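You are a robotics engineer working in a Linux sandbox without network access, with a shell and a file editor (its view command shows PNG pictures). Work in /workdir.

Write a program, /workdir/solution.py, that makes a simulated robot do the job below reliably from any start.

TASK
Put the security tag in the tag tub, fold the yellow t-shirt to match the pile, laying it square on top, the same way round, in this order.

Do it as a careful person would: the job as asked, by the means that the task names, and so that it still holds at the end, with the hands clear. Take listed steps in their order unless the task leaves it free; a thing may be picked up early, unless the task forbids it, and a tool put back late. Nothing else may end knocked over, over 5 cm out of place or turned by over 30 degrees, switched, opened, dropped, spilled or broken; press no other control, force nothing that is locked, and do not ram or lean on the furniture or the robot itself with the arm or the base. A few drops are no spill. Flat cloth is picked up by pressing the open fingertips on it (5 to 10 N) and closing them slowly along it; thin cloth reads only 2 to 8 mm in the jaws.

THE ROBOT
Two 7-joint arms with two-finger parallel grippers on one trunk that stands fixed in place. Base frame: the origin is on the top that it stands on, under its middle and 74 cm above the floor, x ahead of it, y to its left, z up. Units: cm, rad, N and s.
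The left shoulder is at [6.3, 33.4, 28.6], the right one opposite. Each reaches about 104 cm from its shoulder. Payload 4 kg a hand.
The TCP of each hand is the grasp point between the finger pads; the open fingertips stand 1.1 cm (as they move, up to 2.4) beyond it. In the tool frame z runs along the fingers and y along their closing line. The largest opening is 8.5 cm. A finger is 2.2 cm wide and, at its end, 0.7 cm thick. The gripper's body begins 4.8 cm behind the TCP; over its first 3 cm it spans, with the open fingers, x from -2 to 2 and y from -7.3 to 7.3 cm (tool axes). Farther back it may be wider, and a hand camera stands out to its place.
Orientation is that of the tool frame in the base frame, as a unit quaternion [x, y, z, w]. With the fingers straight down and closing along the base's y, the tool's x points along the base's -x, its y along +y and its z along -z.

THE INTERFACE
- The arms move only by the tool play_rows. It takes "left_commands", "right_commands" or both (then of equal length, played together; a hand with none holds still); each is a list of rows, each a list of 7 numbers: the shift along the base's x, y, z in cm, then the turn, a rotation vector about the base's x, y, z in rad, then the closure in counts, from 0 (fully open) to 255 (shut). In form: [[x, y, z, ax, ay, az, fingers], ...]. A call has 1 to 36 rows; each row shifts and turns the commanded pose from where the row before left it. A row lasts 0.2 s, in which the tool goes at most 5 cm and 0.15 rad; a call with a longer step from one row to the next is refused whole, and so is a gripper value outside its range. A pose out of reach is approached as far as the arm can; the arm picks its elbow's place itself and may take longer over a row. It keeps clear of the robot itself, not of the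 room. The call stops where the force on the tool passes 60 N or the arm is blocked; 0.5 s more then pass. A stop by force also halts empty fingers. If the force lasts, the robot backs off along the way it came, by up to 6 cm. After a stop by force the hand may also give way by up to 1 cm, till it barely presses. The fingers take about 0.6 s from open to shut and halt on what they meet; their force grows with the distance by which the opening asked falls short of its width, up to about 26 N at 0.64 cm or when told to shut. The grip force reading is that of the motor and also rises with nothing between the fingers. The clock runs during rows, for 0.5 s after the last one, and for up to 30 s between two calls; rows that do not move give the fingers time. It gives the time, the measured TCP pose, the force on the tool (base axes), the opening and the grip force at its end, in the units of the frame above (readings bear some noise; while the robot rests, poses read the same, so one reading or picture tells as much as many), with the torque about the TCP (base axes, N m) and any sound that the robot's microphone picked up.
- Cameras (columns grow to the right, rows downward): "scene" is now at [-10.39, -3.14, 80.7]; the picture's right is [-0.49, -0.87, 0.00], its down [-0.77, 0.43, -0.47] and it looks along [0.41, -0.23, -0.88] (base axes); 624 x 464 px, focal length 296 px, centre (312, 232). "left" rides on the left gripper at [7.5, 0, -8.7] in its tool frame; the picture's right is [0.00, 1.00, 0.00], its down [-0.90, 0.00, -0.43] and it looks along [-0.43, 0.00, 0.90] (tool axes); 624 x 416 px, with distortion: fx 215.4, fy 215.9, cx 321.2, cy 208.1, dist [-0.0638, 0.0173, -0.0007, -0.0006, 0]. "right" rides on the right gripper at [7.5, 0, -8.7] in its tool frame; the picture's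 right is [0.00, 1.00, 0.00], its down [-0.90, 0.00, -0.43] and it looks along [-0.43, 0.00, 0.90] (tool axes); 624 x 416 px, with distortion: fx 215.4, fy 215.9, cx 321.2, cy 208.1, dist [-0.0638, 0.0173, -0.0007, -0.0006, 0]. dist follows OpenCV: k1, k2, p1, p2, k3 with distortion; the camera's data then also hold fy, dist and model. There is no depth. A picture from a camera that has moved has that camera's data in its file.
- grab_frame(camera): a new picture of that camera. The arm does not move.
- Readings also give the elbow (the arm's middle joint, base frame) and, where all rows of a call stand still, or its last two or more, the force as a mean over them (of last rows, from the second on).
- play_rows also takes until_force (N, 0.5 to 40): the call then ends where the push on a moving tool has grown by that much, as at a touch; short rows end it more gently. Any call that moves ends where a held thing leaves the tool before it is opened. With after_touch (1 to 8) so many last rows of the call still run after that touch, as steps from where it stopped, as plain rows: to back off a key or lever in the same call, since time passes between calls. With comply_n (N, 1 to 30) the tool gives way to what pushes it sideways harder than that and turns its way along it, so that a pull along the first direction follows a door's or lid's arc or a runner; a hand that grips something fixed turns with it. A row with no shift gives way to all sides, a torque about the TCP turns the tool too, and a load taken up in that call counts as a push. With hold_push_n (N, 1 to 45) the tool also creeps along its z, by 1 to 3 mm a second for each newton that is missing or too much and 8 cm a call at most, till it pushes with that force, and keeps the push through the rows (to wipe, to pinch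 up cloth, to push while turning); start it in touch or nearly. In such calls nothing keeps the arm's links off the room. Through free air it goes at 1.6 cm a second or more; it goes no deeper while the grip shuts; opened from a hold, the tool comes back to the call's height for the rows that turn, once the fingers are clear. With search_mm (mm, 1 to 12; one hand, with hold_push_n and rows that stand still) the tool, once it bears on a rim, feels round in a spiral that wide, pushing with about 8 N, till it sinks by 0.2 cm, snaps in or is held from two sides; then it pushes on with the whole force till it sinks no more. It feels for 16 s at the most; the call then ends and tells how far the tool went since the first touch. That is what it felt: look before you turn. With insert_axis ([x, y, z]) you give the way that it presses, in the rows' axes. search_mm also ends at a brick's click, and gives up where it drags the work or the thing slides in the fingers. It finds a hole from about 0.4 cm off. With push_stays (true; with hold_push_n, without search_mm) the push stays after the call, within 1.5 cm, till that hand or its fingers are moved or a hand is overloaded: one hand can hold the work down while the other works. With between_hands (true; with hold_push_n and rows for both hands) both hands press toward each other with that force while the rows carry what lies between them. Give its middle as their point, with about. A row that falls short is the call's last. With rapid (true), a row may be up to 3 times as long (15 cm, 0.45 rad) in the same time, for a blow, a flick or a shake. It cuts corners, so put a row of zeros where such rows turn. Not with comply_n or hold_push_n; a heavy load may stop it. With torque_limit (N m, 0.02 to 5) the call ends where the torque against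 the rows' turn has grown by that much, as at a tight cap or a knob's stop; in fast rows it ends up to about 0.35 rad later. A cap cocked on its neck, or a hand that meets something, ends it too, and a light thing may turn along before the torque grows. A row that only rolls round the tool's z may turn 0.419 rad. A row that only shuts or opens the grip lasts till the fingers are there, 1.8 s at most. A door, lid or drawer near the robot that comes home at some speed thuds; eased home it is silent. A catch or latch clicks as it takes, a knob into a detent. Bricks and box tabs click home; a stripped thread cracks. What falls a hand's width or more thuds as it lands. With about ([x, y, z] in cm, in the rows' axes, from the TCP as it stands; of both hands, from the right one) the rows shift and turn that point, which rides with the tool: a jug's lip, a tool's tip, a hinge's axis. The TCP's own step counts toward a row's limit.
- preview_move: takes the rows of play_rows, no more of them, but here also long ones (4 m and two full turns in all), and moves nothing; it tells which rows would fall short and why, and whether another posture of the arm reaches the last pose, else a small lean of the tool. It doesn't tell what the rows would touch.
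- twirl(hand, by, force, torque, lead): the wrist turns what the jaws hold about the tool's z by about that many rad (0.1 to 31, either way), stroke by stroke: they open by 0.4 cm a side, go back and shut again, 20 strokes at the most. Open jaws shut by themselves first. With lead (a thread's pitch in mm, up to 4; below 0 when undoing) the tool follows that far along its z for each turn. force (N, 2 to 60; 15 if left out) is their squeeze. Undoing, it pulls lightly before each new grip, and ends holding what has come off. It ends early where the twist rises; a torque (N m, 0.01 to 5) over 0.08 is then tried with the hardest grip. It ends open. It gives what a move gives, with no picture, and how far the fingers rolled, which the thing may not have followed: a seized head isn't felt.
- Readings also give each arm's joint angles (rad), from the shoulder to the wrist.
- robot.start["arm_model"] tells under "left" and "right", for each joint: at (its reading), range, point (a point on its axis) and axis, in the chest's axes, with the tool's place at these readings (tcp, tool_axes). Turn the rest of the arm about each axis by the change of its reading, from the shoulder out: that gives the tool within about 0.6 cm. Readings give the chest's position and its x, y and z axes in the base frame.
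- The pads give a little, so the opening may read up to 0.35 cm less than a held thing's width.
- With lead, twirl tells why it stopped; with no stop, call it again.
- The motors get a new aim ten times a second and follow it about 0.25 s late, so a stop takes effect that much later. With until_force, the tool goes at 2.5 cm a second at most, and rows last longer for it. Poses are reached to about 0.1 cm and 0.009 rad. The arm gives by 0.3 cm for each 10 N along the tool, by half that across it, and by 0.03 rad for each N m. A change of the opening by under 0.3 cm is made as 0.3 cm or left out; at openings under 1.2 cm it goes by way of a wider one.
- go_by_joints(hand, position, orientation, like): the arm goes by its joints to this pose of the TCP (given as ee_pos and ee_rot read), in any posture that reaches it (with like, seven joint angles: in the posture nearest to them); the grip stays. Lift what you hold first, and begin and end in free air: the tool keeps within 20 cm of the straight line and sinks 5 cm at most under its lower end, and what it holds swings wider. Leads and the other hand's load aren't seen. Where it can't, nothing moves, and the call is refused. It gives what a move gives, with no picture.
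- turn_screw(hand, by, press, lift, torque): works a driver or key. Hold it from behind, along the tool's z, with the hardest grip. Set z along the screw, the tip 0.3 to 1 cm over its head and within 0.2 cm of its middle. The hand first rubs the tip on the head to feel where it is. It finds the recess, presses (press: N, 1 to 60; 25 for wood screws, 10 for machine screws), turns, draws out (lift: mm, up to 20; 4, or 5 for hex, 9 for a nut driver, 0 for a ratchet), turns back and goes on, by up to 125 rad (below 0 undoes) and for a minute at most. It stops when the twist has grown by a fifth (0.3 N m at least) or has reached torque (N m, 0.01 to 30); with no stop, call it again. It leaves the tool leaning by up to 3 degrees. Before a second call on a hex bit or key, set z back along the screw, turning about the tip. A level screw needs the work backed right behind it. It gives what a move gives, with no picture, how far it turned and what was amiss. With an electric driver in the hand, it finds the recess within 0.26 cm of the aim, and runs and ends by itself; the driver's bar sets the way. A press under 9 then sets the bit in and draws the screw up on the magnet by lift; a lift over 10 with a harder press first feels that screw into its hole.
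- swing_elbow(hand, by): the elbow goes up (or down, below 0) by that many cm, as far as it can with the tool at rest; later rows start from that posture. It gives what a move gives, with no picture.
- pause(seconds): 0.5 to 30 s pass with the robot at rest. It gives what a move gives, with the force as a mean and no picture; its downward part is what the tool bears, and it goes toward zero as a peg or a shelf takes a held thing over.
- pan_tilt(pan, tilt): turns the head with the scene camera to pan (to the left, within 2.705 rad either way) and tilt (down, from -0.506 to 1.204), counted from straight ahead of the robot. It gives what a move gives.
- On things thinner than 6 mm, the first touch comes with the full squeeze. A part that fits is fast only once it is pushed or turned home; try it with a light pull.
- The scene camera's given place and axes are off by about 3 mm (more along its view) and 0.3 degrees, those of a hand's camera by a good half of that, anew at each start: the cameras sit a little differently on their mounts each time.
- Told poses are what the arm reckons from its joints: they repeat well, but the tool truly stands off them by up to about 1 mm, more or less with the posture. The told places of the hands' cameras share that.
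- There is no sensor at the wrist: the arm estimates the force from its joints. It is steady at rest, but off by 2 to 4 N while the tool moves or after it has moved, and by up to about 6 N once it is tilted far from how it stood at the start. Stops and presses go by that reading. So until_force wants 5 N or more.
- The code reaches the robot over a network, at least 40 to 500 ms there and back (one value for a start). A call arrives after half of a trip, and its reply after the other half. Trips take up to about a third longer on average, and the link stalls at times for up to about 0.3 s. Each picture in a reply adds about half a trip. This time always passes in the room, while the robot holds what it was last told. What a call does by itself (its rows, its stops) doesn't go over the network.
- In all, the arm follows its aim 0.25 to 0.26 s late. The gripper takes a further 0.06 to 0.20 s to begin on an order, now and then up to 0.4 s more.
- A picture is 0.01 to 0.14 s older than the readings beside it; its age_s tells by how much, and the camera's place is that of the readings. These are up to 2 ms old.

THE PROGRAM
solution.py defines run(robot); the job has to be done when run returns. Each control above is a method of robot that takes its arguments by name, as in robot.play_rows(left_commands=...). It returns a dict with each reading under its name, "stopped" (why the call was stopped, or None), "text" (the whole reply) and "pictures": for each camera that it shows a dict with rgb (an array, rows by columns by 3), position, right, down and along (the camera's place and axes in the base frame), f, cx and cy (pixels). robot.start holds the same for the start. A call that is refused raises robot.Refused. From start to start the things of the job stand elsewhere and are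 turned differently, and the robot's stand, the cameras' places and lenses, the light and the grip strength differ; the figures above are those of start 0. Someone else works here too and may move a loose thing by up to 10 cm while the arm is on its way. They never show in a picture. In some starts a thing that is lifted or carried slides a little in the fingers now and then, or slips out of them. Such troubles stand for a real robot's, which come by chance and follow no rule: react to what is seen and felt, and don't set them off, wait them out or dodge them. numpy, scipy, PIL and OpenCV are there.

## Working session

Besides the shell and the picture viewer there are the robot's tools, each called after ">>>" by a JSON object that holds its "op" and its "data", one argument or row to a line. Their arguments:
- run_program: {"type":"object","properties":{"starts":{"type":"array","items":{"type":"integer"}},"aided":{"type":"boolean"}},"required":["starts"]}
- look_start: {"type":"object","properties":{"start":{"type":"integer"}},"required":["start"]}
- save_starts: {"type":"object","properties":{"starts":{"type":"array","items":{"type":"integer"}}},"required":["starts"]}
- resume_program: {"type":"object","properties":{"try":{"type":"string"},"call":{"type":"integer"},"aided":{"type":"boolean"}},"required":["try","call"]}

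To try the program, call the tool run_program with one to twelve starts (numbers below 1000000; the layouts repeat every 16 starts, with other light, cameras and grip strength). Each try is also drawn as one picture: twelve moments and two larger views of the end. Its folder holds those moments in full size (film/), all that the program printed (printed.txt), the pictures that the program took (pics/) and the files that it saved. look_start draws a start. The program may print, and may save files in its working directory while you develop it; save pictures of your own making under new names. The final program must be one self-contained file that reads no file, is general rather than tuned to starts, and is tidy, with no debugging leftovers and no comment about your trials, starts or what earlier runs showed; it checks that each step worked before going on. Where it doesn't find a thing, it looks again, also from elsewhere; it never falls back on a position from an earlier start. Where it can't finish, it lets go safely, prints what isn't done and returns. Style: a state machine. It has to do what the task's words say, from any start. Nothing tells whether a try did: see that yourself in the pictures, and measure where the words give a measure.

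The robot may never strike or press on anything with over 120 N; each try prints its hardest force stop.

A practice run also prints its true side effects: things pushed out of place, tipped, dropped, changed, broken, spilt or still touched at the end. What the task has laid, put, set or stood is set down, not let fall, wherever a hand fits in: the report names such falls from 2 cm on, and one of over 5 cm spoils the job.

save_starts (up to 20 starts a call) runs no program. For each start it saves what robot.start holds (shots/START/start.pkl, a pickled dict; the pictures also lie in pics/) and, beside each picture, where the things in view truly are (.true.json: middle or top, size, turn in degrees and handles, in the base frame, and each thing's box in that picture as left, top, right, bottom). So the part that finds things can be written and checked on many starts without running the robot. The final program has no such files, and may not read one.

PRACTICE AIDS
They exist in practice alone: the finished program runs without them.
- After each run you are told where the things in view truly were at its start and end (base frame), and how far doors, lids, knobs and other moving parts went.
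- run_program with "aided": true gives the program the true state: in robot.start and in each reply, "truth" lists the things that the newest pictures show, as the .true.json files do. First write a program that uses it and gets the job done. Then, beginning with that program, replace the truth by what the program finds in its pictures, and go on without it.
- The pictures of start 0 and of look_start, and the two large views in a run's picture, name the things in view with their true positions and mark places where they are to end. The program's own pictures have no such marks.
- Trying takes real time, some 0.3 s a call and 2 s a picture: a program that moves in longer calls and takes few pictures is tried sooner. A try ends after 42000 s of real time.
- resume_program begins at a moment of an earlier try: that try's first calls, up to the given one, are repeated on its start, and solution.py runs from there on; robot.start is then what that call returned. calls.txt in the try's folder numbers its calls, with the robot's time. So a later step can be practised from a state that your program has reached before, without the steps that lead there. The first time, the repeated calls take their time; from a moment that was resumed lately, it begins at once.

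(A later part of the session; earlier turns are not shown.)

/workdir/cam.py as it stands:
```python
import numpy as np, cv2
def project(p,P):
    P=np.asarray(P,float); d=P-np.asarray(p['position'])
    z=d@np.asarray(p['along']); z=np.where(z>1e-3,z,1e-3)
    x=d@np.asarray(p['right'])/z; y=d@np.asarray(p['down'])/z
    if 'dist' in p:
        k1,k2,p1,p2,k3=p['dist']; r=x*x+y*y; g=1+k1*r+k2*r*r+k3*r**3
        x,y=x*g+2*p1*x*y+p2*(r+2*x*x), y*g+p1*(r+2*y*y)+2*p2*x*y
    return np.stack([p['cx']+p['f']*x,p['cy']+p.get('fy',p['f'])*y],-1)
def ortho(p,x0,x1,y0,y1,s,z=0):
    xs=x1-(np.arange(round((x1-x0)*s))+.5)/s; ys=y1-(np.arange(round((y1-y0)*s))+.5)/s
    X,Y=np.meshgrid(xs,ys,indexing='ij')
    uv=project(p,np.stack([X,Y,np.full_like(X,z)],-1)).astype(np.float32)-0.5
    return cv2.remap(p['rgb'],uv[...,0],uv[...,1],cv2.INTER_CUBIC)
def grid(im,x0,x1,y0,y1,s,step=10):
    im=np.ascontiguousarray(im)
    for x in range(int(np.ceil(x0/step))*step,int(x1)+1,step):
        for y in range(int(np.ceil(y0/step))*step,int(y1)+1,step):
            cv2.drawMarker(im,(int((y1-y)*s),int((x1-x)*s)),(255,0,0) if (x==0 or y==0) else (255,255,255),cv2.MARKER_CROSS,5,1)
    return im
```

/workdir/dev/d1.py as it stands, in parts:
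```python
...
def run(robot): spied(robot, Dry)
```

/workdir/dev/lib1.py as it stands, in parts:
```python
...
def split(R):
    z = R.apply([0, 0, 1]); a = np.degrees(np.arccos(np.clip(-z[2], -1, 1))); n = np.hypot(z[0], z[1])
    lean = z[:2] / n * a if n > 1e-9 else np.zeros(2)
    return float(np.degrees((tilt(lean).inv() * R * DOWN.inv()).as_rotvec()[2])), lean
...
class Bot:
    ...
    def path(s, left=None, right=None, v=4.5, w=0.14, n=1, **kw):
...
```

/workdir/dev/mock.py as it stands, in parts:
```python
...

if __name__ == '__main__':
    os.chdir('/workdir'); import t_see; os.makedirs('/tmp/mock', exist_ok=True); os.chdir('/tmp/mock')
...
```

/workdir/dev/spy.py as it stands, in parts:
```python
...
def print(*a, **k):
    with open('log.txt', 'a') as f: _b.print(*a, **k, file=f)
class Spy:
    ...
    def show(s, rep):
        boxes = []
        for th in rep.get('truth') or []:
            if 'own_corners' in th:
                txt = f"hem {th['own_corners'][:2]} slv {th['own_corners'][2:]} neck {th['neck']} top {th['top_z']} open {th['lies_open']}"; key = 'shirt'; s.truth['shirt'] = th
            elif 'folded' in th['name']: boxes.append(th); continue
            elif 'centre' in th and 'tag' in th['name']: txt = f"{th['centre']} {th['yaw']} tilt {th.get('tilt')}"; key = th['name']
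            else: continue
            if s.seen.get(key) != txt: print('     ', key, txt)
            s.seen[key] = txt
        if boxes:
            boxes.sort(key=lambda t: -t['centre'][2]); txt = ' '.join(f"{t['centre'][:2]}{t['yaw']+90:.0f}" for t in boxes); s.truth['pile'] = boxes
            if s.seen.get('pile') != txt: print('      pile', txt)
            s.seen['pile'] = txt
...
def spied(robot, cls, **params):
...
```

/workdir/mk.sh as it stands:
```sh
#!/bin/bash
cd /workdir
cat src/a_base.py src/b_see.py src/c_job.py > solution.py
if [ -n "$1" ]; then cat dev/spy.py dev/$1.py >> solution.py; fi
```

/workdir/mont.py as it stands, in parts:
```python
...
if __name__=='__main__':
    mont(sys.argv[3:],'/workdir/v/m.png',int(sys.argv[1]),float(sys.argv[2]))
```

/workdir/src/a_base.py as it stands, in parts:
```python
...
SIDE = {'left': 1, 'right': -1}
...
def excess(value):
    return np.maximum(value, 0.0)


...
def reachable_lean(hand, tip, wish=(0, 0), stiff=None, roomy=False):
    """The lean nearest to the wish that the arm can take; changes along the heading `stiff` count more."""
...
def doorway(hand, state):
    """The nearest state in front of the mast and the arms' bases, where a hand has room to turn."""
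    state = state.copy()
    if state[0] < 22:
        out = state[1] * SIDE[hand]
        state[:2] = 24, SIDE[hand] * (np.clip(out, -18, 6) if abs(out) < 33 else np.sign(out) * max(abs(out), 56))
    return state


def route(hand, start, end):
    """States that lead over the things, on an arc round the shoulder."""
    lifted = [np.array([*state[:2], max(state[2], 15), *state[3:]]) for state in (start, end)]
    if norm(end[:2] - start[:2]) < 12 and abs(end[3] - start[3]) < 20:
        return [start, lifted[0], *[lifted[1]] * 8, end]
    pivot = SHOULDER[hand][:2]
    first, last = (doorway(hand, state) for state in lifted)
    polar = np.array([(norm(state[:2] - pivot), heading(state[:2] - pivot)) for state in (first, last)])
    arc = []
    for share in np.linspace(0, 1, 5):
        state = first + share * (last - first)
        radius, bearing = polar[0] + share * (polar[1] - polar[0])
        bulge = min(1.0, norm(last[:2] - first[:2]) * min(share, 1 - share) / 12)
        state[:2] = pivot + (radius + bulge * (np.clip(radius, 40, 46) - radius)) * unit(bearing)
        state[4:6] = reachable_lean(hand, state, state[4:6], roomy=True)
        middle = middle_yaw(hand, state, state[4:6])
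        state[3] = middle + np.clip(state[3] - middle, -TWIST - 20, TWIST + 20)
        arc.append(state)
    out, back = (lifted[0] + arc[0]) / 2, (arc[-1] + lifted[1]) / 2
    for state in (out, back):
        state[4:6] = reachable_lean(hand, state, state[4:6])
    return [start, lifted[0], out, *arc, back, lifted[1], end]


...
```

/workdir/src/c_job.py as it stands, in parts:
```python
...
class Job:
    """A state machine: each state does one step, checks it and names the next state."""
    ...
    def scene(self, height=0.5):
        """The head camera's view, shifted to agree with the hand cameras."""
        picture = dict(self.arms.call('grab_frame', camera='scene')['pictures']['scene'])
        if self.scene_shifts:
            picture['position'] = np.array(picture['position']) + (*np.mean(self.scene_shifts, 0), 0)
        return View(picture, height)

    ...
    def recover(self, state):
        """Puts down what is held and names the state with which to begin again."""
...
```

```bash
cd /workdir && python - <<'EOF'
p='src/a_base.py'; s=open(p).read()
s=s.replace("""        state[:2] = 24, SIDE[hand] * (np.clip(out, -18, 6) if abs(out) < 33 else np.sign(out) * max(abs(out), 56))
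""","""        x, out = (24, max(out, 56)) if out > 33 else (32, min(out, 16)) if out > 0 else (24, max(out, -18))
        state[:2] = x, out * SIDE[hand]
""")
s=s.replace("return [start, lifted[0], *[lifted[1]] * 8, end]","return [start, lifted[0], *[lifted[1]] * 10, end]")
s=s.replace("""    out, back = (lifted[0] + arc[0]) / 2, (arc[-1] + lifted[1]) / 2
    for state in (out, back):
        state[4:6] = reachable_lean(hand, state, state[4:6])
    return [start, lifted[0], out, *arc, back, lifted[1], end]
""","""    out, back = np.linspace(lifted[0], arc[0], 4)[1:-1], np.linspace(arc[-1], lifted[1], 4)[1:-1]
    for state in (*out, *back):
        state[4:6] = reachable_lean(hand, state, state[4:6])
    return [start, lifted[0], *out, *arc, *back, lifted[1], end]
""")
open(p,'w').write(s)
EOF
./mk.sh d1; python dev/mock.py 0 1 2 3 4 5 6 7 8 9 10 11 12 13 14 15 | cut -c1-190 | grep -v "NOTE survey" | sed 's/ q\[.*//; s/survey take_tag place_tag check_tag plan_lane take_sleeve take_other_sleeve spread take_hem lay_flat fold_sides fetch_pile take_shoulders hang lay_on_pile/ALL/' | grep -v "YAW left 1" | head -60
```

```text
===== 0 t 154 ALL inspect return_pile f
===== 1 t 198 ALL inspect return_pile f
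   NOTE lay_on_pile STRAIN right 2 | #73 t=164.6 real=0   l [21.3,50.6,17.9] 256 [-7,-27] F0 w5
===== 2 t 174 ALL inspect return_pile f
===== 3 t 196 ALL inspect return_pile f
===== 4 t 201 ALL inspect return_pile f
   NOTE take_tag YAW left -130 YAW left -140 | #6 t=13.4 real=0   l [-1.5,11.3,15.0] 326 [24,-6] F0 w5
   NOTE place_tag YAW left -130 YAW left -140 | #10 t=25.1 real=0   l [19.9,19.1,17.0] 135 [-8,8] F0 w2.0
   NOTE take_shoulders CLEARANCE 1.0 | #71 t=148.2 real=0   l [30.9,-4.9,15.0] 90 [0,-26] F0 w5
   NOTE take_shoulders CLEARANCE 1.4 | #73 t=151.3 real=0   l [30.9,-4.6,0.6] 90 [0,-26] F0 w0.3
===== 5 t 198 ALL inspect return_pile f
   NOTE spread CLEARANCE 0.3 | #28 t=67.3 real=0   l [40.0,58.0,28.0] 195 [0,0] F0 w5
   NOTE lay_flat CLEARANCE -0.2 | #35 t=92.1 real=0   l [40.0,58.0,28.0] 195 [0,0] F0 w5
===== 6 t 194 ALL inspect return_pile f
   NOTE spread CLEARANCE 0.3 | #28 t=64.7 real=0   l [40.0,58.0,28.0] 195 [0,0] F0 w5
   NOTE lay_flat CLEARANCE -0.2 | #35 t=89.5 real=0   l [40.0,58.0,28.0] 195 [0,0] F0 w5
===== 7 t 195 ALL inspect return_pile f
   NOTE spread CLEARANCE 0.3 | #27 t=66.9 real=0   l [40.0,58.0,28.0] 195 [0,0] F0 w5
   NOTE lay_flat CLEARANCE -0.2 | #34 t=91.7 real=0   l [40.0,58.0,28.0] 195 [0,0] F0 w5
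===== 8 t 198 ALL inspect return_pile f
   NOTE spread CLEARANCE 0.7 | #27 t=64.1 real=0   l [40.0,58.0,28.0] 195 [0,0] F0 w5
   NOTE lay_flat CLEARANCE -0.2 | #34 t=88.9 real=0   l [40.0,58.0,28.0] 195 [0,0] F0 w5
===== 9 t 191 ALL inspect return_pile f
   NOTE take_tag STRAIN left 2 | #4 t=12.8 real=0   l [2.2,19.1,15.0] 49 [20,20] F0 w5
   NOTE place_tag STRAIN left 2 | #9 t=22.1 real=0   l [19.9,19.1,17.0] 135 [-8,8] F0 w2.0
   NOTE take_shoulders CLEARANCE 1.0 | #65 t=142.2 real=0   l [30.9,-4.9,15.0] 90 [0,-26] F0 w5
   NOTE take_shoulders CLEARANCE 1.4 | #67 t=145.3 real=0   l [30.9,-4.6,0.6] 90 [0,-26] F0 w0.3
===== 10 t 158 ALL inspect return_pile 
===== 11 t 201 ALL inspect return_pile 
   NOTE take_tag STRAIN left 2 | #4 t=12.2 real=0   l [0.7,18.5,15.0] 30 [24,14] F0 w5
   NOTE take_shoulders CLEARANCE 1.0 | #63 t=147.4 real=0   l [30.9,-4.9,15.0] 90 [0,-26] F0 w5
   NOTE take_shoulders CLEARANCE 1.4 | #64 t=150.5 real=0   l [30.9,-4.6,0.6] 90 [0,-26] F0 w0.3
===== 12 t 193 ALL inspect return_pile 
   NOTE spread CLEARANCE 0.3 | #27 t=65.5 real=0   l [40.0,58.0,28.0] 195 [0,0] F0 w5
   NOTE lay_flat CLEARANCE -0.2 | #34 t=90.3 real=0   l [40.0,58.0,28.0] 195 [0,0] F0 w5
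===== 13 t 206 ALL inspect return_pile 
   NOTE spread CLEARANCE 0.3 | #28 t=66.9 real=0   l [40.0,58.0,28.0] 195 [0,0] F0 w5
   NOTE lay_flat CLEARANCE -0.2 | #35 t=91.7 real=0   l [40.0,58.0,28.0] 195 [0,0] F0 w5
===== 14 t 149 ALL inspect return_pile 
===== 15 t 200 ALL inspect return_pile 
   NOTE lay_flat CLEARANCE -0.8 | #34 t=88.5 real=0   l [40.0,58.0,28.0] 195 [0,0] F0 w5
```

```bash
cd /workdir && python - <<'EOF'
p='src/a_base.py'; s=open(p).read()
s=s.replace("""        x, out = (24, max(out, 56)) if out > 33 else (32, min(out, 16)) if out > 0 else (24, max(out, -18))
        state[:2] = x, out * SIDE[hand]
""","""        limit = 16 + 2 * excess(state[0] - 8)
        out = max(out, 56) if out > 33 else np.clip(out, -limit, limit)
        state[:2] = 32 if 0 < out < 33 else 24, out * SIDE[hand]
""")
open(p,'w').write(s)
EOF
cat >> dev/spy.py <<'EOF'
class Dev(Job):
    TRIES = 3
    def give_up(s, state):
        if not s.tag_done and s.tub and state in ('survey', 'take_tag', 'place_tag', 'check_tag'):
            print('TAG GIVEN UP'); s.recover('finish'); s.tag_done = True; return 'plan_lane'
        return Job.give_up(s, state)
    def fold_over(s, hand, *a, **k):
        if hand == s.far: s.scene()
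        Job.fold_over(s, hand, *a, **k)
    def carry(s, *a, **k):
        Job.carry(s, *a, **k); s.scene()
def variant(robot, table):
    f = robot.start['pictures']['scene']['f']
    return table[min(table, key=lambda k: abs(k-f))]
EOF
cat > dev/mkvar.py <<'EOF'
# usage: mkvar.py name "start:dict(...)" ... ; writes a table keyed by scene focal length
import sys, pickle
def table(pairs):
    out = {}
    for s, d in pairs:
        f = pickle.load(open(f'/workdir/shots/{s}/start.pkl','rb'))['pictures']['scene']['f']
        assert all(abs(f-g) > 1e-4 for g in out), s
        out[float(f)] = d
    return out
EOF
python - <<'EOF'
import sys; sys.path.insert(0,'/workdir/dev')
from mkvar import table
V0={}; V1=dict(FOLD=8.0,SLEEVE_LEVEL=4.0,BITE=6.0); V2=dict(SLEEVE_LEVEL=8.0,BITE=7.0,ROLL=0.0); V3=dict(FOLD=8.0,HOLD=6.2,ROLL=20.0)
t=table([(12,V0),(13,V1),(1,V2),(5,V3),(7,V0),(8,V1),(10,V2),(6,V3),(2,V0),(4,V1),(9,V2),(11,V3)])
open('/workdir/dev/d2.py','w').write(f"TABLE = {t!r}\ndef run(robot): spied(robot, Dev, **variant(robot, TABLE))\n")
EOF
./mk.sh d1; python dev/mock.py 1 5 9 15 | cut -c1-190 | grep -v "NOTE survey" | sed 's/ q\[.*//' | cut -c1-130; ./mk.sh d2; python -c "import solution"
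```

```text
===== 1 t 198 survey take_tag place_tag check_tag plan_lane take_sleeve take_other_sleeve spread take_hem lay_flat fold_sides fetc
   NOTE lay_on_pile STRAIN right 2 | #73 t=164.6 real=0   l [21.3,50.6,17.9] 256 [-7,-27] F0 w5
===== 5 t 198 survey take_tag place_tag check_tag plan_lane take_sleeve take_other_sleeve spread take_hem lay_flat fold_sides fetc
===== 9 t 191 survey take_tag place_tag check_tag plan_lane take_sleeve take_other_sleeve spread take_hem lay_flat fold_sides fetc
   NOTE take_tag STRAIN left 2 | #4 t=12.8 real=0   l [2.2,19.1,15.0] 49 [20,20] F0 w5
   NOTE place_tag STRAIN left 2 | #9 t=22.1 real=0   l [19.9,19.1,17.0] 135 [-8,8] F0 w2.0
   NOTE take_shoulders CLEARANCE 1.0 | #65 t=142.2 real=0   l [30.9,-4.9,15.0] 90 [0,-26] F0 w5
   NOTE take_shoulders CLEARANCE 1.4 | #67 t=145.3 real=0   l [30.9,-4.6,0.6] 90 [0,-26] F0 w0.3
===== 15 t 200 survey take_tag place_tag check_tag plan_lane take_sleeve take_other_sleeve spread take_hem lay_flat fold_sides fet
```

>>> {"op": "run_program", "data": {
  "starts": [12,13,1,5,7,8,10,6,2,4,9,11],
  "aided": true
}}

```text
start 12: the program ran to its end; ended at 224 s after 82 calls; force stops 0; side effects: none; picture: runs/015_start12/film.png
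truly, at the start (base frame, cm): security tag middle [33.0, -29.1, 1.1], turned 70.0 degrees; tag tub top [22.8, -21.4, 0.4], turned 9.0 degrees; yellow t-shirt middle [23.5, 4.7, 2.8], its own corners (two of the hem, then the upper outer ends) [[16.8, 8.5, 0.2], [26.4, 7.8, 0.1], [19.3, -3.0, 0.1], [19.6, 1.6, 3.7]], the middle of its top edge [20.8, 1.1, 2.9], 22% lying open
truly, at the end (base frame, cm): security tag middle [22.7, -21.3, 1.5], turned 98.0 degrees; tag tub top [22.8, -21.4, 0.4], turned 9.0 degrees; yellow t-shirt middle [25.2, 60.5, 8.3], its own corners (two of the hem, then the upper outer ends) [[20.4, 52.7, 6.8], [17.0, 59.2, 7.0], [22.1, 60.0, 9.9], [24.0, 50.4, 7.0]], the middle of its top edge [15.8, 56.1, 6.9], 22% lying open; folded yellow t-shirt middle [25.9, 60.2, 5.2], turned 99.0 degrees; folded yellow t-shirt middle [25.2, 59.9, 3.1], turned 101.0 degrees; folded yellow t-shirt middle [24.8, 59.7, 1.0], turned 100.0 degrees

start 13: the program ran to its end; ended at 287 s after 101 calls; force stops 0; side effects: none; picture: runs/015_start13/film.png
truly, at the start (base frame, cm): security tag middle [31.8, -20.4, 1.1], turned -60.0 degrees; tag tub top [10.1, -19.1, 0.4], turned 90.0 degrees; yellow t-shirt middle [19.6, 8.5, 2.8], its own corners (two of the hem, then the upper outer ends) [[12.6, 11.9, 0.2], [22.3, 11.9, 0.1], [15.9, 0.6, 0.1], [15.9, 5.2, 3.6]], the middle of its top edge [17.2, 4.8, 2.9], 22% lying open
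truly, at the end (base frame, cm): security tag middle [9.7, -19.5, 1.5], turned -135.0 degrees; tag tub top [10.1, -19.1, 0.4], turned 90.0 degrees; yellow t-shirt middle [33.6, 11.0, 2.4], its own corners (two of the hem, then the upper outer ends) [[30.4, 8.3, 0.1], [40.8, 11.3, -0.9], [34.3, 15.0, 5.2], [34.2, 20.1, 1.7]], the middle of its top edge [32.8, 7.6, 3.2], 19% lying open; folded yellow t-shirt middle [6.0, 60.9, 5.2], turned 58.0 degrees; folded yellow t-shirt middle [6.1, 61.0, 3.1], turned 60.0 degrees

start 1: the program ran to its end; ended at 451 s after 142 calls; force stops 0; side effects: none; picture: runs/015_start1/film.png
truly, at the start (base frame, cm): security tag middle [22.1, -16.5, 1.1], turned 68.0 degrees; tag tub top [22.4, -28.5, 0.4], turned 173.0 degrees; yellow t-shirt middle [19.4, 19.7, 2.8], its own corners (two of the hem, then the upper outer ends) [[16.0, 26.7, 0.2], [23.6, 20.7, 0.1], [11.6, 15.8, 0.1], [14.5, 19.4, 3.7]], the middle of its top edge [15.2, 18.3, 2.9], 22% lying open; tag tub middle [22.4, -28.5, 2.5], turned 173.0 degrees
truly, at the end (base frame, cm): security tag middle [22.4, -28.6, 1.5], turned 83.0 degrees; tag tub top [22.4, -28.5, 0.4], turned 173.0 degrees; yellow t-shirt middle [32.0, 7.6, 2.4], its own corners (two of the hem, then the upper outer ends) [[37.7, 14.1, 1.5], [38.6, 17.8, 0.2], [34.6, -1.1, 1.9], [28.9, 15.3, 2.0]], the middle of its top edge [28.0, -4.8, 0.2], 24% lying open; folded yellow t-shirt middle [9.8, 53.5, 5.2], turned 75.0 degrees; folded yellow t-shirt middle [9.7, 54.6, 3.1], turned 76.0 degrees; folded yellow t-shirt middle [9.6, 54.0, 1.0], turned 74.0 degrees; tag tub middle [22.4, -28.5, 2.5], turned 173.0 degrees

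start 5: the program ran to its end; ended at 277 s after 95 calls; force stops 2, the hardest at 67 N; side effects: none; picture: runs/015_start5/film.png
truly, at the start (base frame, cm): security tag middle [26.2, -15.5, 1.1], turned 156.0 degrees; tag tub top [10.1, -19.1, 0.4], turned 90.0 degrees; yellow t-shirt middle [17.9, 14.1, 2.8], its own corners (two of the hem, then the upper outer ends) [[11.0, 17.6, 0.2], [20.6, 17.5, 0.1], [14.2, 6.3, 0.1], [14.2, 10.9, 3.7]], the middle of its top edge [15.4, 10.4, 2.9], 22% lying open; tag tub middle [10.1, -19.1, 2.5], turned 90.0 degrees
truly, at the end (base frame, cm): security tag middle [10.0, -19.0, 1.5], turned -180.0 degrees; tag tub top [10.1, -19.1, 0.4], turned 90.0 degrees; yellow t-shirt middle [30.7, 13.6, 2.6], its own corners (two of the hem, then the upper outer ends) [[30.4, 12.8, 0.1], [25.9, 7.3, 0.2], [15.9, 13.0, 0.1], [38.2, 7.4, 0.1]], the middle of its top edge [36.5, 22.1, 0.4], 27% lying open; folded yellow t-shirt middle [12.3, 52.4, 5.2], turned 79.0 degrees; folded yellow t-shirt middle [12.1, 53.5, 3.1], turned 81.0 degrees; folded yellow t-shirt middle [11.9, 53.5, 1.0], turned 80.0 degrees

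start 7: the program ran to its end; ended at 253 s after 86 calls; force stops 0; side effects: none; picture: runs/015_start7/film.png
truly, at the start (base frame, cm): security tag middle [30.9, -24.5, 1.1], turned 162.0 degrees; tag tub top [15.1, -19.1, 0.4], turned 90.0 degrees; yellow t-shirt middle [21.7, 7.5, 2.8], its own corners (two of the hem, then the upper outer ends) [[15.4, 12.0, 0.2], [24.9, 10.4, 0.1], [16.8, 0.3, 0.1], [17.5, 4.9, 3.7]], the middle of its top edge [18.7, 4.3, 2.9], 22% lying open
truly, at the end (base frame, cm): security tag middle [14.9, -19.0, 1.5], turned 91.0 degrees; tag tub top [15.1, -19.1, 0.4], turned 90.0 degrees; yellow t-shirt middle [32.8, 11.4, 1.4], its own corners (two of the hem, then the upper outer ends) [[26.5, -2.7, 3.9], [25.8, 25.0, 1.4], [39.1, 11.8, 1.4], [42.0, 12.9, 3.5]], the middle of its top edge [44.2, 13.6, 0.2], 34% lying open; folded yellow t-shirt middle [21.9, 64.1, 5.2], turned 101.0 degrees; folded yellow t-shirt middle [21.3, 63.7, 3.1], turned 103.0 degrees; folded yellow t-shirt middle [21.2, 63.7, 1.0], turned 103.0 degrees

start 8: the program ran to its end; ended at 286 s after 97 calls; force stops 0; side effects: none; picture: runs/015_start8/film.png
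truly, at the start (base frame, cm): security tag middle [34.2, -12.5, 1.1], turned 76.0 degrees; tag tub top [10.1, -19.1, 0.4], turned 90.0 degrees; yellow t-shirt middle [16.7, 14.2, 2.8], its own corners (two of the hem, then the upper outer ends) [[10.8, 19.2, 0.2], [20.1, 16.7, 0.1], [11.1, 7.5, 0.1], [12.3, 11.9, 3.6]], the middle of its top edge [13.4, 11.2, 2.9], 22% lying open; tag tub middle [10.1, -19.1, 2.5], turned 90.0 degrees
truly, at the end (base frame, cm): security tag middle [10.2, -19.3, 1.5], turned 179.0 degrees; tag tub top [10.1, -19.1, 0.4], turned 90.0 degrees; yellow t-shirt middle [34.4, 11.0, 2.5], its own corners (two of the hem, then the upper outer ends) [[29.0, 8.0, 0.2], [28.8, 21.9, 2.8], [37.6, 7.6, 0.1], [25.6, 5.6, 1.1]], the middle of its top edge [42.8, 11.0, 2.2], 21% lying open; folded yellow t-shirt middle [16.8, 58.4, 5.2], turned 79.0 degrees; folded yellow t-shirt middle [16.6, 59.5, 3.1], turned 80.0 degrees; folded yellow t-shirt middle [16.5, 59.4, 1.0], turned 81.0 degrees

start 10: the program ran to its end; ended at 109 s after 45 calls; force stops 0; side effects: none; picture: runs/015_start10/film.png
truly, at the start (base frame, cm): security tag middle [36.3, -48.3, 1.1], turned -69.0 degrees; tag tub top [24.7, -52.8, 0.4], turned -5.0 degrees; yellow t-shirt middle [24.9, -24.7, 2.8], its own corners (two of the hem, then the upper outer ends) [[21.9, -17.5, 0.2], [29.1, -23.9, 0.1], [16.9, -28.2, 0.1], [19.9, -24.7, 3.7]], the middle of its top edge [20.6, -25.9, 2.9], 22% lying open; tag tub middle [24.7, -52.8, 2.5], turned -5.0 degrees; folded yellow t-shirt middle [25.7, 10.6, 5.2], turned 87.0 degrees; folded yellow t-shirt middle [25.3, 11.4, 3.1], turned 89.0 degrees; folded yellow t-shirt middle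 [24.8, 11.0, 1.0], turned 86.0 degrees
truly, at the end (base frame, cm): security tag middle [24.8, -52.8, 1.5], turned -44.0 degrees; tag tub top [24.7, -52.8, 0.4], turned -5.0 degrees; yellow t-shirt middle [23.3, -21.5, 0.8], its own corners (two of the hem, then the upper outer ends) [[15.1, -38.4, 2.6], [16.2, -7.6, 2.8], [28.3, -1.6, 1.0], [33.1, -39.9, 3.3]], the middle of its top edge [40.8, -21.2, 0.8], 63% lying open; tag tub middle [24.7, -52.8, 2.5], turned -5.0 degrees; scrap tray middle [17.1, 74.9, 2.0], turned 90.0 degrees

start 6: the program ran to its end; ended at 309 s after 107 calls; force stops 0; side effects: none; picture: runs/015_start6/film.png
truly, at the start (base frame, cm): security tag middle [26.7, -7.2, 1.1], turned -71.0 degrees; tag tub top [10.1, -19.1, 0.4], turned 90.0 degrees; yellow t-shirt middle [12.0, 15.5, 2.8], its own corners (two of the hem, then the upper outer ends) [[8.3, 22.3, 0.2], [16.1, 16.7, 0.1], [4.4, 11.2, 0.1], [7.0, 15.0, 3.7]], the middle of its top edge [7.8, 13.9, 2.9], 22% lying open; tag tub middle [10.1, -19.1, 2.5], turned 90.0 degrees; folded yellow t-shirt middle [17.3, 52.0, 5.2], turned 88.0 degrees
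truly, at the end (base frame, cm): security tag middle [10.0, -19.3, 1.5], turned -135.0 degrees; tag tub top [10.1, -19.1, 0.4], turned 90.0 degrees; yellow t-shirt middle [32.8, 11.2, 1.7], its own corners (two of the hem, then the upper outer ends) [[35.8, 8.3, 2.1], [28.9, 0.8, 0.2], [33.9, -2.6, 0.5], [28.1, 9.1, 2.3]], the middle of its top edge [29.7, 18.5, 1.0], 27% lying open; folded yellow t-shirt middle [16.7, 52.9, 5.2], turned 90.0 degrees; folded yellow t-shirt middle [16.3, 53.2, 3.1], turned 90.0 degrees; folded yellow t-shirt middle [16.3, 53.3, 1.0], turned 88.0 degrees

start 2: the program ran to its end; ended at 216 s after 80 calls; force stops 0; side effects: none; picture: runs/015_start2/film.png
truly, at the start (base frame, cm): security tag middle [2.0, 23.0, 1.1], turned -79.0 degrees; tag tub top [19.3, 26.7, 0.4], turned 119.0 degrees; yellow t-shirt middle [26.5, -10.7, 2.8], its own corners (two of the hem, then the upper outer ends) [[30.4, -17.5, 0.2], [22.5, -12.1, 0.1], [34.0, -6.3, 0.1], [31.5, -10.1, 3.6]], the middle of its top edge [30.6, -9.1, 2.9], 22% lying open; tag tub middle [19.3, 26.7, 2.5], turned 119.0 degrees
truly, at the end (base frame, cm): security tag middle [18.2, 26.3, 1.5], turned -106.0 degrees; tag tub top [19.3, 26.9, 0.4], turned 119.0 degrees; yellow t-shirt middle [27.2, -53.3, 8.4], its own corners (two of the hem, then the upper outer ends) [[28.4, -61.0, 7.6], [29.0, -60.2, 6.7], [30.5, -57.4, 7.4], [32.5, -50.2, 7.1]], the middle of its top edge [32.8, -56.7, 9.2], 22% lying open; folded yellow t-shirt middle [24.3, -52.4, 5.2], turned -108.0 degrees; folded yellow t-shirt middle [24.6, -53.1, 3.1], turned -107.0 degrees; folded yellow t-shirt middle [25.0, -53.1, 1.0], turned -108.0 degrees

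start 4: the program ran to its end; ended at 259 s after 91 calls; force stops 0; side effects: none; picture: runs/015_start4/film.png
truly, at the start (base frame, cm): security tag middle [0.9, 10.7, 1.1], turned 146.0 degrees; tag tub top [19.9, 19.1, 0.4], turned -90.0 degrees; yellow t-shirt middle [18.9, -13.1, 2.8], its own corners (two of the hem, then the upper outer ends) [[24.8, -18.1, 0.2], [15.5, -15.8, 0.1], [24.4, -6.4, 0.1], [23.3, -10.9, 3.6]], the middle of its top edge [22.2, -10.2, 2.9], 22% lying open; tag tub middle [19.9, 19.1, 2.5], turned -90.0 degrees
truly, at the end (base frame, cm): security tag middle [20.1, 19.1, 1.5], turned -45.0 degrees; tag tub top [19.7, 19.3, 0.4], turned -90.0 degrees; yellow t-shirt middle [15.9, -51.9, 4.9], its own corners (two of the hem, then the upper outer ends) [[18.8, -54.8, 6.5], [19.0, -60.9, 6.5], [21.1, -46.9, 2.0], [19.9, -42.7, 0.1]], the middle of its top edge [24.1, -44.2, 2.5], 27% lying open; folded yellow t-shirt middle [10.8, -60.7, 5.2], turned -93.0 degrees; folded yellow t-shirt middle [11.2, -61.3, 3.1], turned -91.0 degrees; folded yellow t-shirt middle [11.3, -61.2, 1.0], turned -92.0 degrees

start 9: the program ran to its end; ended at 284 s after 99 calls; force stops 0; side effects: none; picture: runs/015_start9/film.png
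truly, at the start (base frame, cm): security tag middle [4.2, 21.3, 1.1], turned -131.0 degrees; tag tub top [19.9, 19.1, 0.4], turned -90.0 degrees; yellow t-shirt middle [13.7, -13.4, 2.8], its own corners (two of the hem, then the upper outer ends) [[18.9, -19.2, 0.2], [10.0, -15.5, 0.1], [20.1, -7.4, 0.1], [18.4, -11.7, 3.6]], the middle of its top edge [17.4, -10.9, 2.9], 22% lying open; tag tub middle [19.9, 19.1, 2.5], turned -90.0 degrees
truly, at the end (base frame, cm): security tag middle [20.5, 19.2, 1.5], turned -39.0 degrees; tag tub top [19.9, 19.2, 0.4], turned -90.0 degrees; yellow t-shirt middle [27.8, -12.0, 2.6], its own corners (two of the hem, then the upper outer ends) [[25.7, -10.3, 0.2], [27.8, -13.7, 0.7], [20.2, -11.5, 1.9], [29.4, -17.2, 0.3]], the middle of its top edge [24.2, -15.5, 4.0], 19% lying open; folded yellow t-shirt middle [24.3, -64.7, 5.2], turned -75.0 degrees; folded yellow t-shirt middle [24.8, -64.0, 3.1], turned -76.0 degrees; folded yellow t-shirt middle [24.6, -63.6, 1.0], turned -76.0 degrees

start 11: the program ran to its end; ended at 246 s after 89 calls; force stops 0; side effects: none; picture: runs/015_start11/film.png
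truly, at the start (base frame, cm): security tag middle [3.1, 19.9, 1.1], turned -150.0 degrees; tag tub top [19.9, 19.1, 0.4], turned -90.0 degrees; yellow t-shirt middle [21.3, -10.3, 2.8], its own corners (two of the hem, then the upper outer ends) [[27.8, -14.5, 0.2], [18.3, -13.3, 0.1], [26.0, -2.9, 0.1], [25.4, -7.5, 3.7]], the middle of its top edge [24.2, -6.9, 2.9], 22% lying open; tag tub middle [19.9, 19.1, 2.5], turned -90.0 degrees
truly, at the end (base frame, cm): security tag middle [19.8, 19.3, 1.5], turned -45.0 degrees; tag tub top [19.9, 19.1, 0.4], turned -90.0 degrees; yellow t-shirt middle [9.3, -51.1, 7.7], its own corners (two of the hem, then the upper outer ends) [[17.9, -44.1, 4.9], [16.5, -54.8, 6.4], [12.3, -53.2, 8.9], [4.4, -38.8, 0.7]], the middle of its top edge [17.1, -51.3, 8.8], 27% lying open; folded yellow t-shirt middle [7.4, -52.1, 5.2], turned -94.0 degrees; folded yellow t-shirt middle [8.0, -52.8, 3.1], turned -94.0 degrees; folded yellow t-shirt middle [7.8, -52.3, 1.0], turned -94.0 degrees
```

```bash
cd /workdir && for d in runs/015_*; do echo "$d $(grep '^PARAMS' $d/log.txt) :: $(grep '^== ' $d/log.txt | cut -c4- | tr '\n' ' ' | sed 's/survey take_tag place_tag check_tag plan_lane/TAG/; s/take_sleeve take_other_sleeve spread take_hem lay_flat fold_sides/FLAT/')"; grep -v '^#\|^==\|^      [a-z]\|^PARAMS' $d/log.txt | cut -c1-250 | head -8; done
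```

```text
runs/015_start1 PARAMS {'SLEEVE_LEVEL': 8.0, 'BITE': 7.0, 'ROLL': 0.0} :: TAG FLAT fetch_pile fetch_pile take_shoulders hang lay_on_pile take_sleeve take_other_sleeve spread take_hem take_sleeve take_other_sleeve spread take_hem lay_flat fold_sides fetch_pile take_shoulders hang lay_on_pile return_pile finish 
      TEXT stopped in row 2 (left hand): the held thing left the tool; the commanded pose is now the measured one left joints allow a turn about the tool's z of: [6.283, -3.142] | stopped in row 2 (left hand): the held thing left the tool; the comman
fetch_pile: stopped in row 2 (left hand): the held thing left the tool; the commanded pose is now the measured one
      TEXT None left hand out of reach, approached as far as the arm can: row 13 (row 13: joint 6 at its end (1 is at the shoulder); short by 2.7 cm and 0.07 rad) | left joints allow a turn about the tool's z of: [4.189, -2.094] | right joints allow 
lay_on_pile: a hand stopped 8.4 cm short
      TEXT None left joints allow a turn about the tool's z of: [6.283, -1.396] | right joints allow a turn about the tool's z of: [3.316, -4.363]
      TEXT None left joints allow a turn about the tool's z of: [3.665, -3.316] | right joints allow a turn about the tool's z of: [4.538, -4.189]
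      TEXT None left joints allow a turn about the tool's z of: [5.76, -0.175] | right joints allow a turn about the tool's z of: [3.665, -4.189]
      TEXT None left hand out of reach, approached as far as the arm can: row 15 (row 15: joint 6 at its end (1 is at the shoulder); short by 1.0 cm and 0.017 rad) | left joints allow a turn about the tool's z of: [4.363, -2.094] | right joints allow
runs/015_start10 PARAMS {'SLEEVE_LEVEL': 8.0, 'BITE': 7.0, 'ROLL': 0.0} :: TAG FLAT fold_sides fold_sides return_pile finish 
fold_sides: the shirt is not to be seen
fold_sides: the shirt is not to be seen
fold_sides: the shirt is not to be seen
fold_sides: no success in 3 tries
Not done: the shirt does not lie neatly folded on the pile.
runs/015_start11 PARAMS {'FOLD': 8.0, 'HOLD': 6.2, 'ROLL': 20.0} :: TAG FLAT fetch_pile take_shoulders hang lay_on_pile inspect return_pile finish 
      TEXT stopped in row 7 (left hand): the force on the tool changed by as much as was asked; the commanded pose now lies on the row's line, as far along as the tool got left joints allow a turn about the tool's z of: [4.887, -4.887] | stopped in r
runs/015_start12 PARAMS {} :: TAG FLAT fetch_pile take_shoulders hang lay_on_pile inspect return_pile finish 
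runs/015_start13 PARAMS {'FOLD': 8.0, 'SLEEVE_LEVEL': 4.0, 'BITE': 6.0} :: TAG FLAT fetch_pile take_shoulders hang lay_on_pile take_sleeve take_other_sleeve take_sleeve take_other_sleeve return_pile finish 
      TEXT None left hand out of reach, approached as far as the arm can: row 14 (row 14: joint 6 at its end (1 is at the shoulder); short by 0.8 cm and 0.035 rad) | left joints allow a turn about the tool's z of: [3.84, -2.443]
      TEXT None left hand out of reach, approached as far as the arm can: row 8 (row 8: joint 6 at its end (1 is at the shoulder); short by 0.5 cm and 0.017 rad) | left joints allow a turn about the tool's z of: [4.538, -1.745] | right joints allow a
lay_on_pile: a hand stopped 9.7 cm short
      TEXT None left joints allow a turn about the tool's z of: [6.283, -2.618] | right joints allow a turn about the tool's z of: [4.538, -3.84]
      TEXT None left joints allow a turn about the tool's z of: [6.283, -2.618] | right joints allow a turn about the tool's z of: [4.538, -3.84]
      TEXT None left hand out of reach, approached as far as the arm can: row 12 (row 12: joint 6 at its end (1 is at the shoulder); short by 0.8 cm and 0.0 rad) | left joints allow a turn about the tool's z of: [4.363, -1.92]
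take_other_sleeve: the shirt is not to be seen
      TEXT None left hand out of reach, approached as far as the arm can: row 13 (row 13: joint 6 at its end (1 is at the shoulder); short by 0.7 cm and 0.0 rad) | left joints allow a turn about the tool's z of: [4.363, -1.92]
runs/015_start2 PARAMS {} :: TAG FLAT fetch_pile take_shoulders hang lay_on_pile inspect return_pile finish 
      TEXT stopped in row 5 (right hand): the force on the tool changed by as much as was asked; the commanded pose now lies on the row's line, as far along as the tool got right joints allow a turn about the tool's z of: [3.491, -1.047] | stopped in
runs/015_start4 PARAMS {'FOLD': 8.0, 'SLEEVE_LEVEL': 4.0, 'BITE': 6.0} :: TAG FLAT fetch_pile take_shoulders hang lay_on_pile inspect return_pile finish 
      TEXT stopped in row 7 (left hand): the force on the tool changed by as much as was asked; the commanded pose now lies on the row's line, as far along as the tool got left joints allow a turn about the tool's z of: [4.538, -4.887] | stopped in r
      TEXT None right hand out of reach, approached as far as the arm can: row 10 (row 10: joint 5, 6 at its end (1 is at the shoulder); short by 1.9 cm and 0.017 rad) | left joints allow a turn about the tool's z of: [2.967, -3.491] | right joints a
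runs/015_start5 PARAMS {'FOLD': 8.0, 'HOLD': 6.2, 'ROLL': 20.0} :: TAG FLAT fetch_pile take_shoulders hang lay_on_pile take_sleeve take_other_sleeve take_sleeve return_pile finish 
      TEXT None left hand out of reach, approached as far as the arm can: row 9 (row 9: joint 6 at its end (1 is at the shoulder); short by 1.1 cm and 0.017 rad) | left joints allow a turn about the tool's z of: [4.887, -1.571] | right joints allow a
lay_on_pile: a hand stopped 4.2 cm short
      TEXT None left joints allow a turn about the tool's z of: [6.283, -2.443] | right joints allow a turn about the tool's z of: [4.712, -3.665]
      TEXT None right hand out of reach, approached as far as the arm can: row 1 (row 1: the arm can't take that pose from this posture; short by 0.0 cm and 0.07 rad) | left joints allow a turn about the tool's z of: [6.283, -2.443] | right joints al
putting down: a hand stopped 4.9 cm short
      TEXT None left joints allow a turn about the tool's z of: [1.92, -5.411]
      TEXT None left hand out of reach, approached as far as the arm can: row 16 (row 16: joint 6 at its end (1 is at the shoulder); short by 0.8 cm and 0.035 rad) | left joints allow a turn about the tool's z of: [1.571, -2.094]
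      TEXT None left hand out of reach, approached as far as the arm can: row 1 (row 1: the arm would meet the other arm; short by 1.9 cm and 0.0 rad) | left joints allow a turn about the tool's z of: [0.873, -0.349]
runs/015_start6 PARAMS {'FOLD': 8.0, 'HOLD': 6.2, 'ROLL': 20.0} :: TAG FLAT fetch_pile fetch_pile take_shoulders hang lay_on_pile take_sleeve take_other_sleeve take_sleeve take_other_sleeve return_pile finish 
      TEXT stopped in row 2 (left hand): the held thing left the tool; the commanded pose is now the measured one left joints allow a turn about the tool's z of: [3.491, -6.109] | stopped in row 2 (left hand): the held thing left the tool; the comman
fetch_pile: stopped in row 2 (left hand): the held thing left the tool; the commanded pose is now the measured one
      TEXT None left hand out of reach, approached as far as the arm can: row 9 (row 9: joint 6 at its end (1 is at the shoulder); short by 1.0 cm and 0.035 rad) | left joints allow a turn about the tool's z of: [4.887, -1.571] | right joints allow a
lay_on_pile: a hand stopped 6.8 cm short
      TEXT None left joints allow a turn about the tool's z of: [6.283, -2.443] | right joints allow a turn about the tool's z of: [4.538, -3.665]
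      TEXT None left joints allow a turn about the tool's z of: [6.283, -2.618] | right joints allow a turn about the tool's z of: [4.712, -3.665]
      TEXT None left hand out of reach, approached as far as the arm can: row 13 (row 13: joint 6 at its end (1 is at the shoulder); short by 0.8 cm and 0.0 rad) | left joints allow a turn about the tool's z of: [4.363, -1.92]
take_other_sleeve: the shirt is not to be seen
runs/015_start7 PARAMS {} :: TAG FLAT fetch_pile take_shoulders take_shoulders take_shoulders return_pile finish 
take_shoulders: no success in 3 tries
Not done: the shirt does not lie neatly folded on the pile.
runs/015_start8 PARAMS {'FOLD': 8.0, 'SLEEVE_LEVEL': 4.0, 'BITE': 6.0} :: TAG FLAT fetch_pile take_shoulders hang lay_on_pile take_sleeve take_sleeve take_other_sleeve return_pile finish 
      TEXT None left hand out of reach, approached as far as the arm can: row 10 (row 10: joint 6 at its end (1 is at the shoulder); short by 0.5 cm and 0.017 rad) | left joints allow a turn about the tool's z of: [4.712, -1.745] | right joints allow
lay_on_pile: a hand stopped 3.5 cm short
      TEXT None left joints allow a turn about the tool's z of: [6.283, -2.443] | right joints allow a turn about the tool's z of: [4.712, -3.665]
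      TEXT None right hand out of reach, approached as far as the arm can: row 1 (row 1: the arm can't take that pose from this posture; short by 0.0 cm and 0.07 rad) | left joints allow a turn about the tool's z of: [6.283, -2.269] | right joints al
putting down: a hand stopped 4.8 cm short
      TEXT None left hand out of reach, approached as far as the arm can: row 10 (row 10: the arm would meet the other arm; short by 0.8 cm and 0.017 rad) | left joints allow a turn about the tool's z of: [0.349, -0.698]
going by the joints, since a hand stopped 11.2 cm short
take_sleeve: it found no way there; nothing moved
runs/015_start9 PARAMS {'SLEEVE_LEVEL': 8.0, 'BITE': 7.0, 'ROLL': 0.0} :: TAG FLAT fetch_pile take_shoulders hang lay_on_pile take_sleeve take_other_sleeve take_sleeve take_other_sleeve return_pile finish 
      TEXT stopped in row 7 (left hand): the force on the tool changed by as much as was asked; the commanded pose now lies on the row's line, as far along as the tool got left joints allow a turn about the tool's z of: [4.887, -4.887] | stopped in r
      TEXT None right hand out of reach, approached as far as the arm can: row 8 (row 8: joint 6 at its end (1 is at the shoulder); short by 2.6 cm and 0.07 rad) | left joints allow a turn about the tool's z of: [2.967, -3.316] | right joints allow a
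lay_on_pile: a hand stopped 2.6 cm short
      TEXT stopped in row 13 (left hand): the held thing left the tool; the commanded pose is now the measured one left joints allow a turn about the tool's z of: [2.618, -3.491] | right joints allow a turn about the tool's z of: [1.92, -4.363] | sto
putting down: stopped in row 13 (left hand): the held thing left the tool; the commanded pose is now the measured one
      TEXT None right hand out of reach, approached as far as the arm can: row 3 (row 3: joint 6 at its end (1 is at the shoulder); short by 0.2 cm and 0.105 rad) | right joints allow a turn about the tool's z of: [1.047, -5.236]
going by the joints, since a hand stopped 37.6 cm short
      TEXT None right hand out of reach, approached as far as the arm can: row 9 (row 9: the arm would meet the other arm; short by 2.1 cm and 0.14 rad) | right joints allow a turn about the tool's z of: [3.84, -2.269]
```

```bash
cd /workdir && cat > stage.py <<'EOF'
# usage: stage.py run state nth [cols size half z] [starts...] : ortho crops centred on the shirt, collar up
import sys,pickle,glob,numpy as np,cv2
from cam import *
def tile(f,size,half,z,centre=None):
    p=pickle.load(open(f,'rb')); T=[t for t in (p.get('truth') or []) if 'own_corners' in t]
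    p=dict(p); p['position']=np.array(p['position'])+[*p.get('shift',(0,0)),0]
    c=centre if centre is not None else np.array(T[0]['centre'][:2]) if T else np.array([28,0.])
    s=size/2/half; x0,x1,y0,y1=c[0]-half,c[0]+half,c[1]-half,c[1]+half
    im=cv2.resize(ortho(p,x0,x1,y0,y1,s,z),(size,size))[:,:,::-1].copy()
    for k in range(int(np.ceil(x0/5)),int(x1/5)+1):
        for l in range(int(np.ceil(y0/5)),int(y1/5)+1): cv2.circle(im,(int((y1-l*5)*s),int((x1-k*5)*s)),1,(255,255,255),-1)
    for t in T:
        for i,q in enumerate(t['own_corners']+[t['neck']]):
            q=(int((y1-q[1])*s),int((x1-q[0])*s)); cv2.circle(im,q,2,(255,0,0),-1); cv2.putText(im,str(i),q,0,.45,(255,0,0),1)
    cv2.putText(im,f.split('/')[-2][4:]+' '+f.split('/')[-1][:-4],(4,14),0,0.45,(0,0,255),1)
    return im
def sheet(ims,cols):
    while len(ims)%cols: ims.append(ims[0]*0)
    cv2.imwrite('/workdir/v/m.png',np.vstack([np.hstack(ims[i:i+cols]) for i in range(0,len(ims),cols)]))
if __name__=='__main__':
    run,spec=sys.argv[1],sys.argv[2].split(','); cols,size,half,z=map(float,sys.argv[3:7])
    dirs=[f'runs/{run}_start{s}' for s in sys.argv[7:]] or sorted(glob.glob(f'runs/{run}_*'),key=lambda d:int(d.split('start')[1]))
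    ims=[]
    for d in dirs:
        for sp in spec:
            st,n=sp.split(':'); fs=sorted(glob.glob(f'{d}/p*_{st}.pkl'))
            try: f=fs[int(n)]
            except IndexError: ims.append(np.zeros((int(size),int(size),3),np.uint8)); continue
            c=None
            if st in ('inspect','return_pile'): c=pickle.load(open(f,'rb'))['pile'][0]
            ims.append(tile(f,int(size),half,z,c))
    sheet(ims,int(cols))
EOF
python stage.py 015 fold_sides:0 4 380 25 0.5
```

```text
(no output)
```

View /workdir/v/m.png

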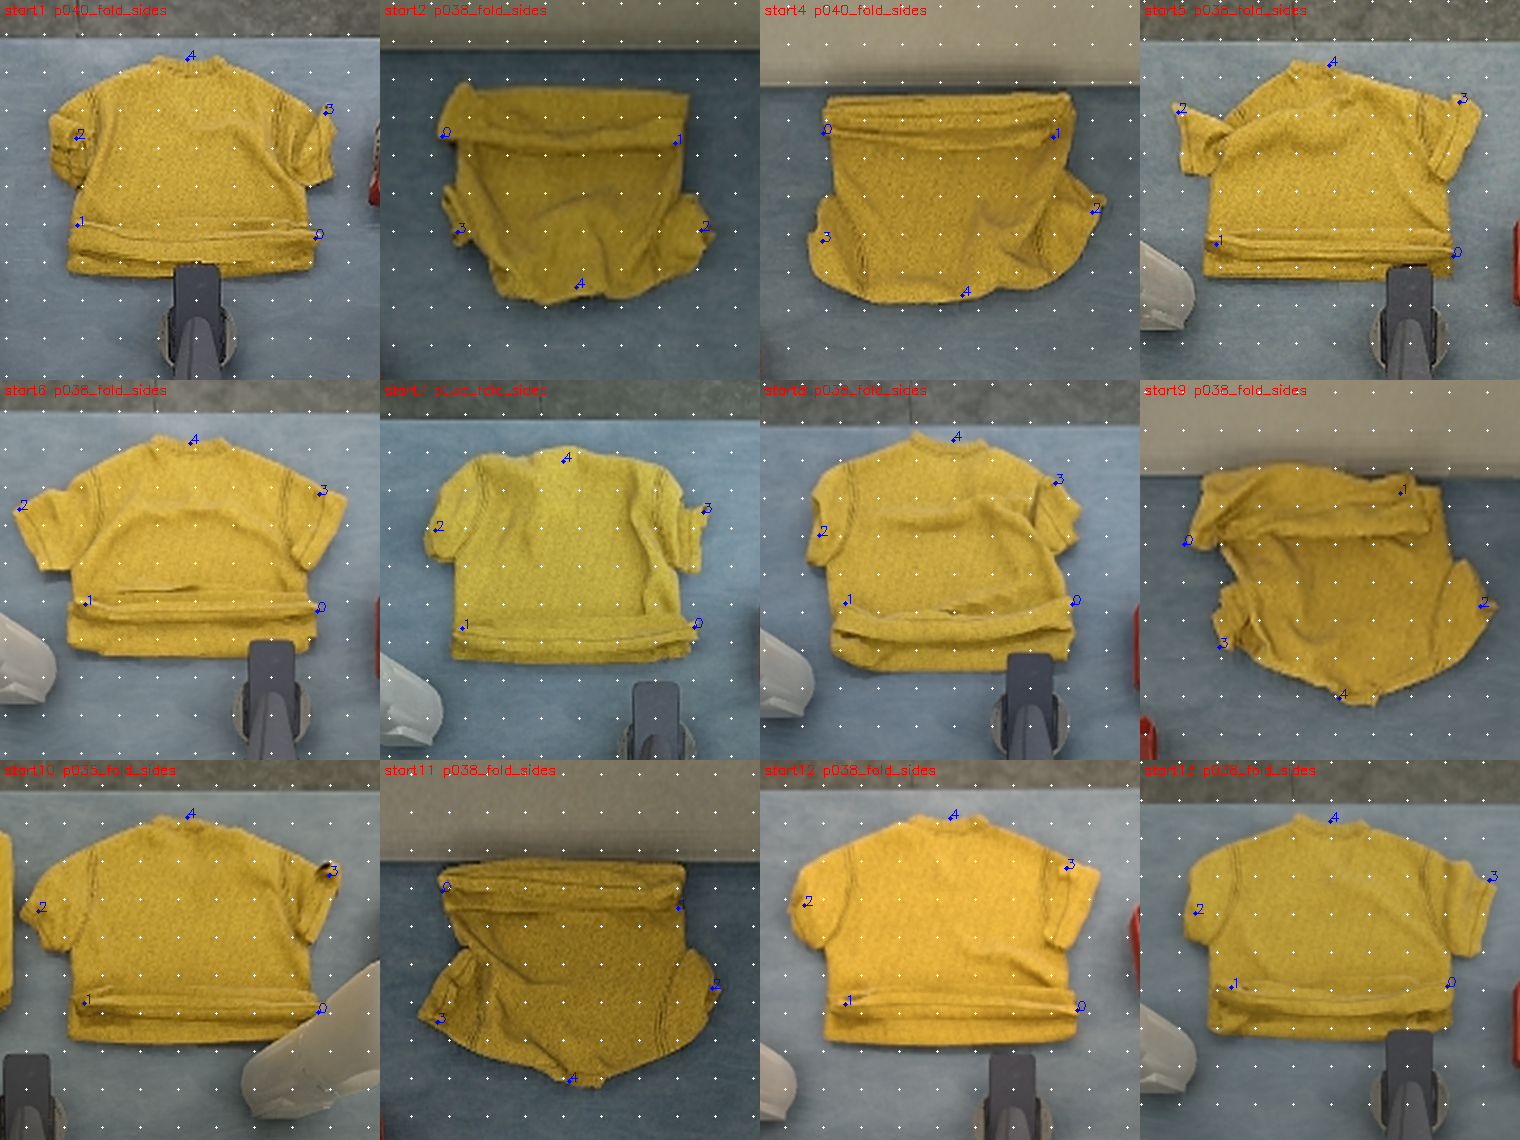

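```bash
cd /workdir && python stage.py 015 take_shoulders:0 4 380 22 1.0
```

```text
(no output)
```

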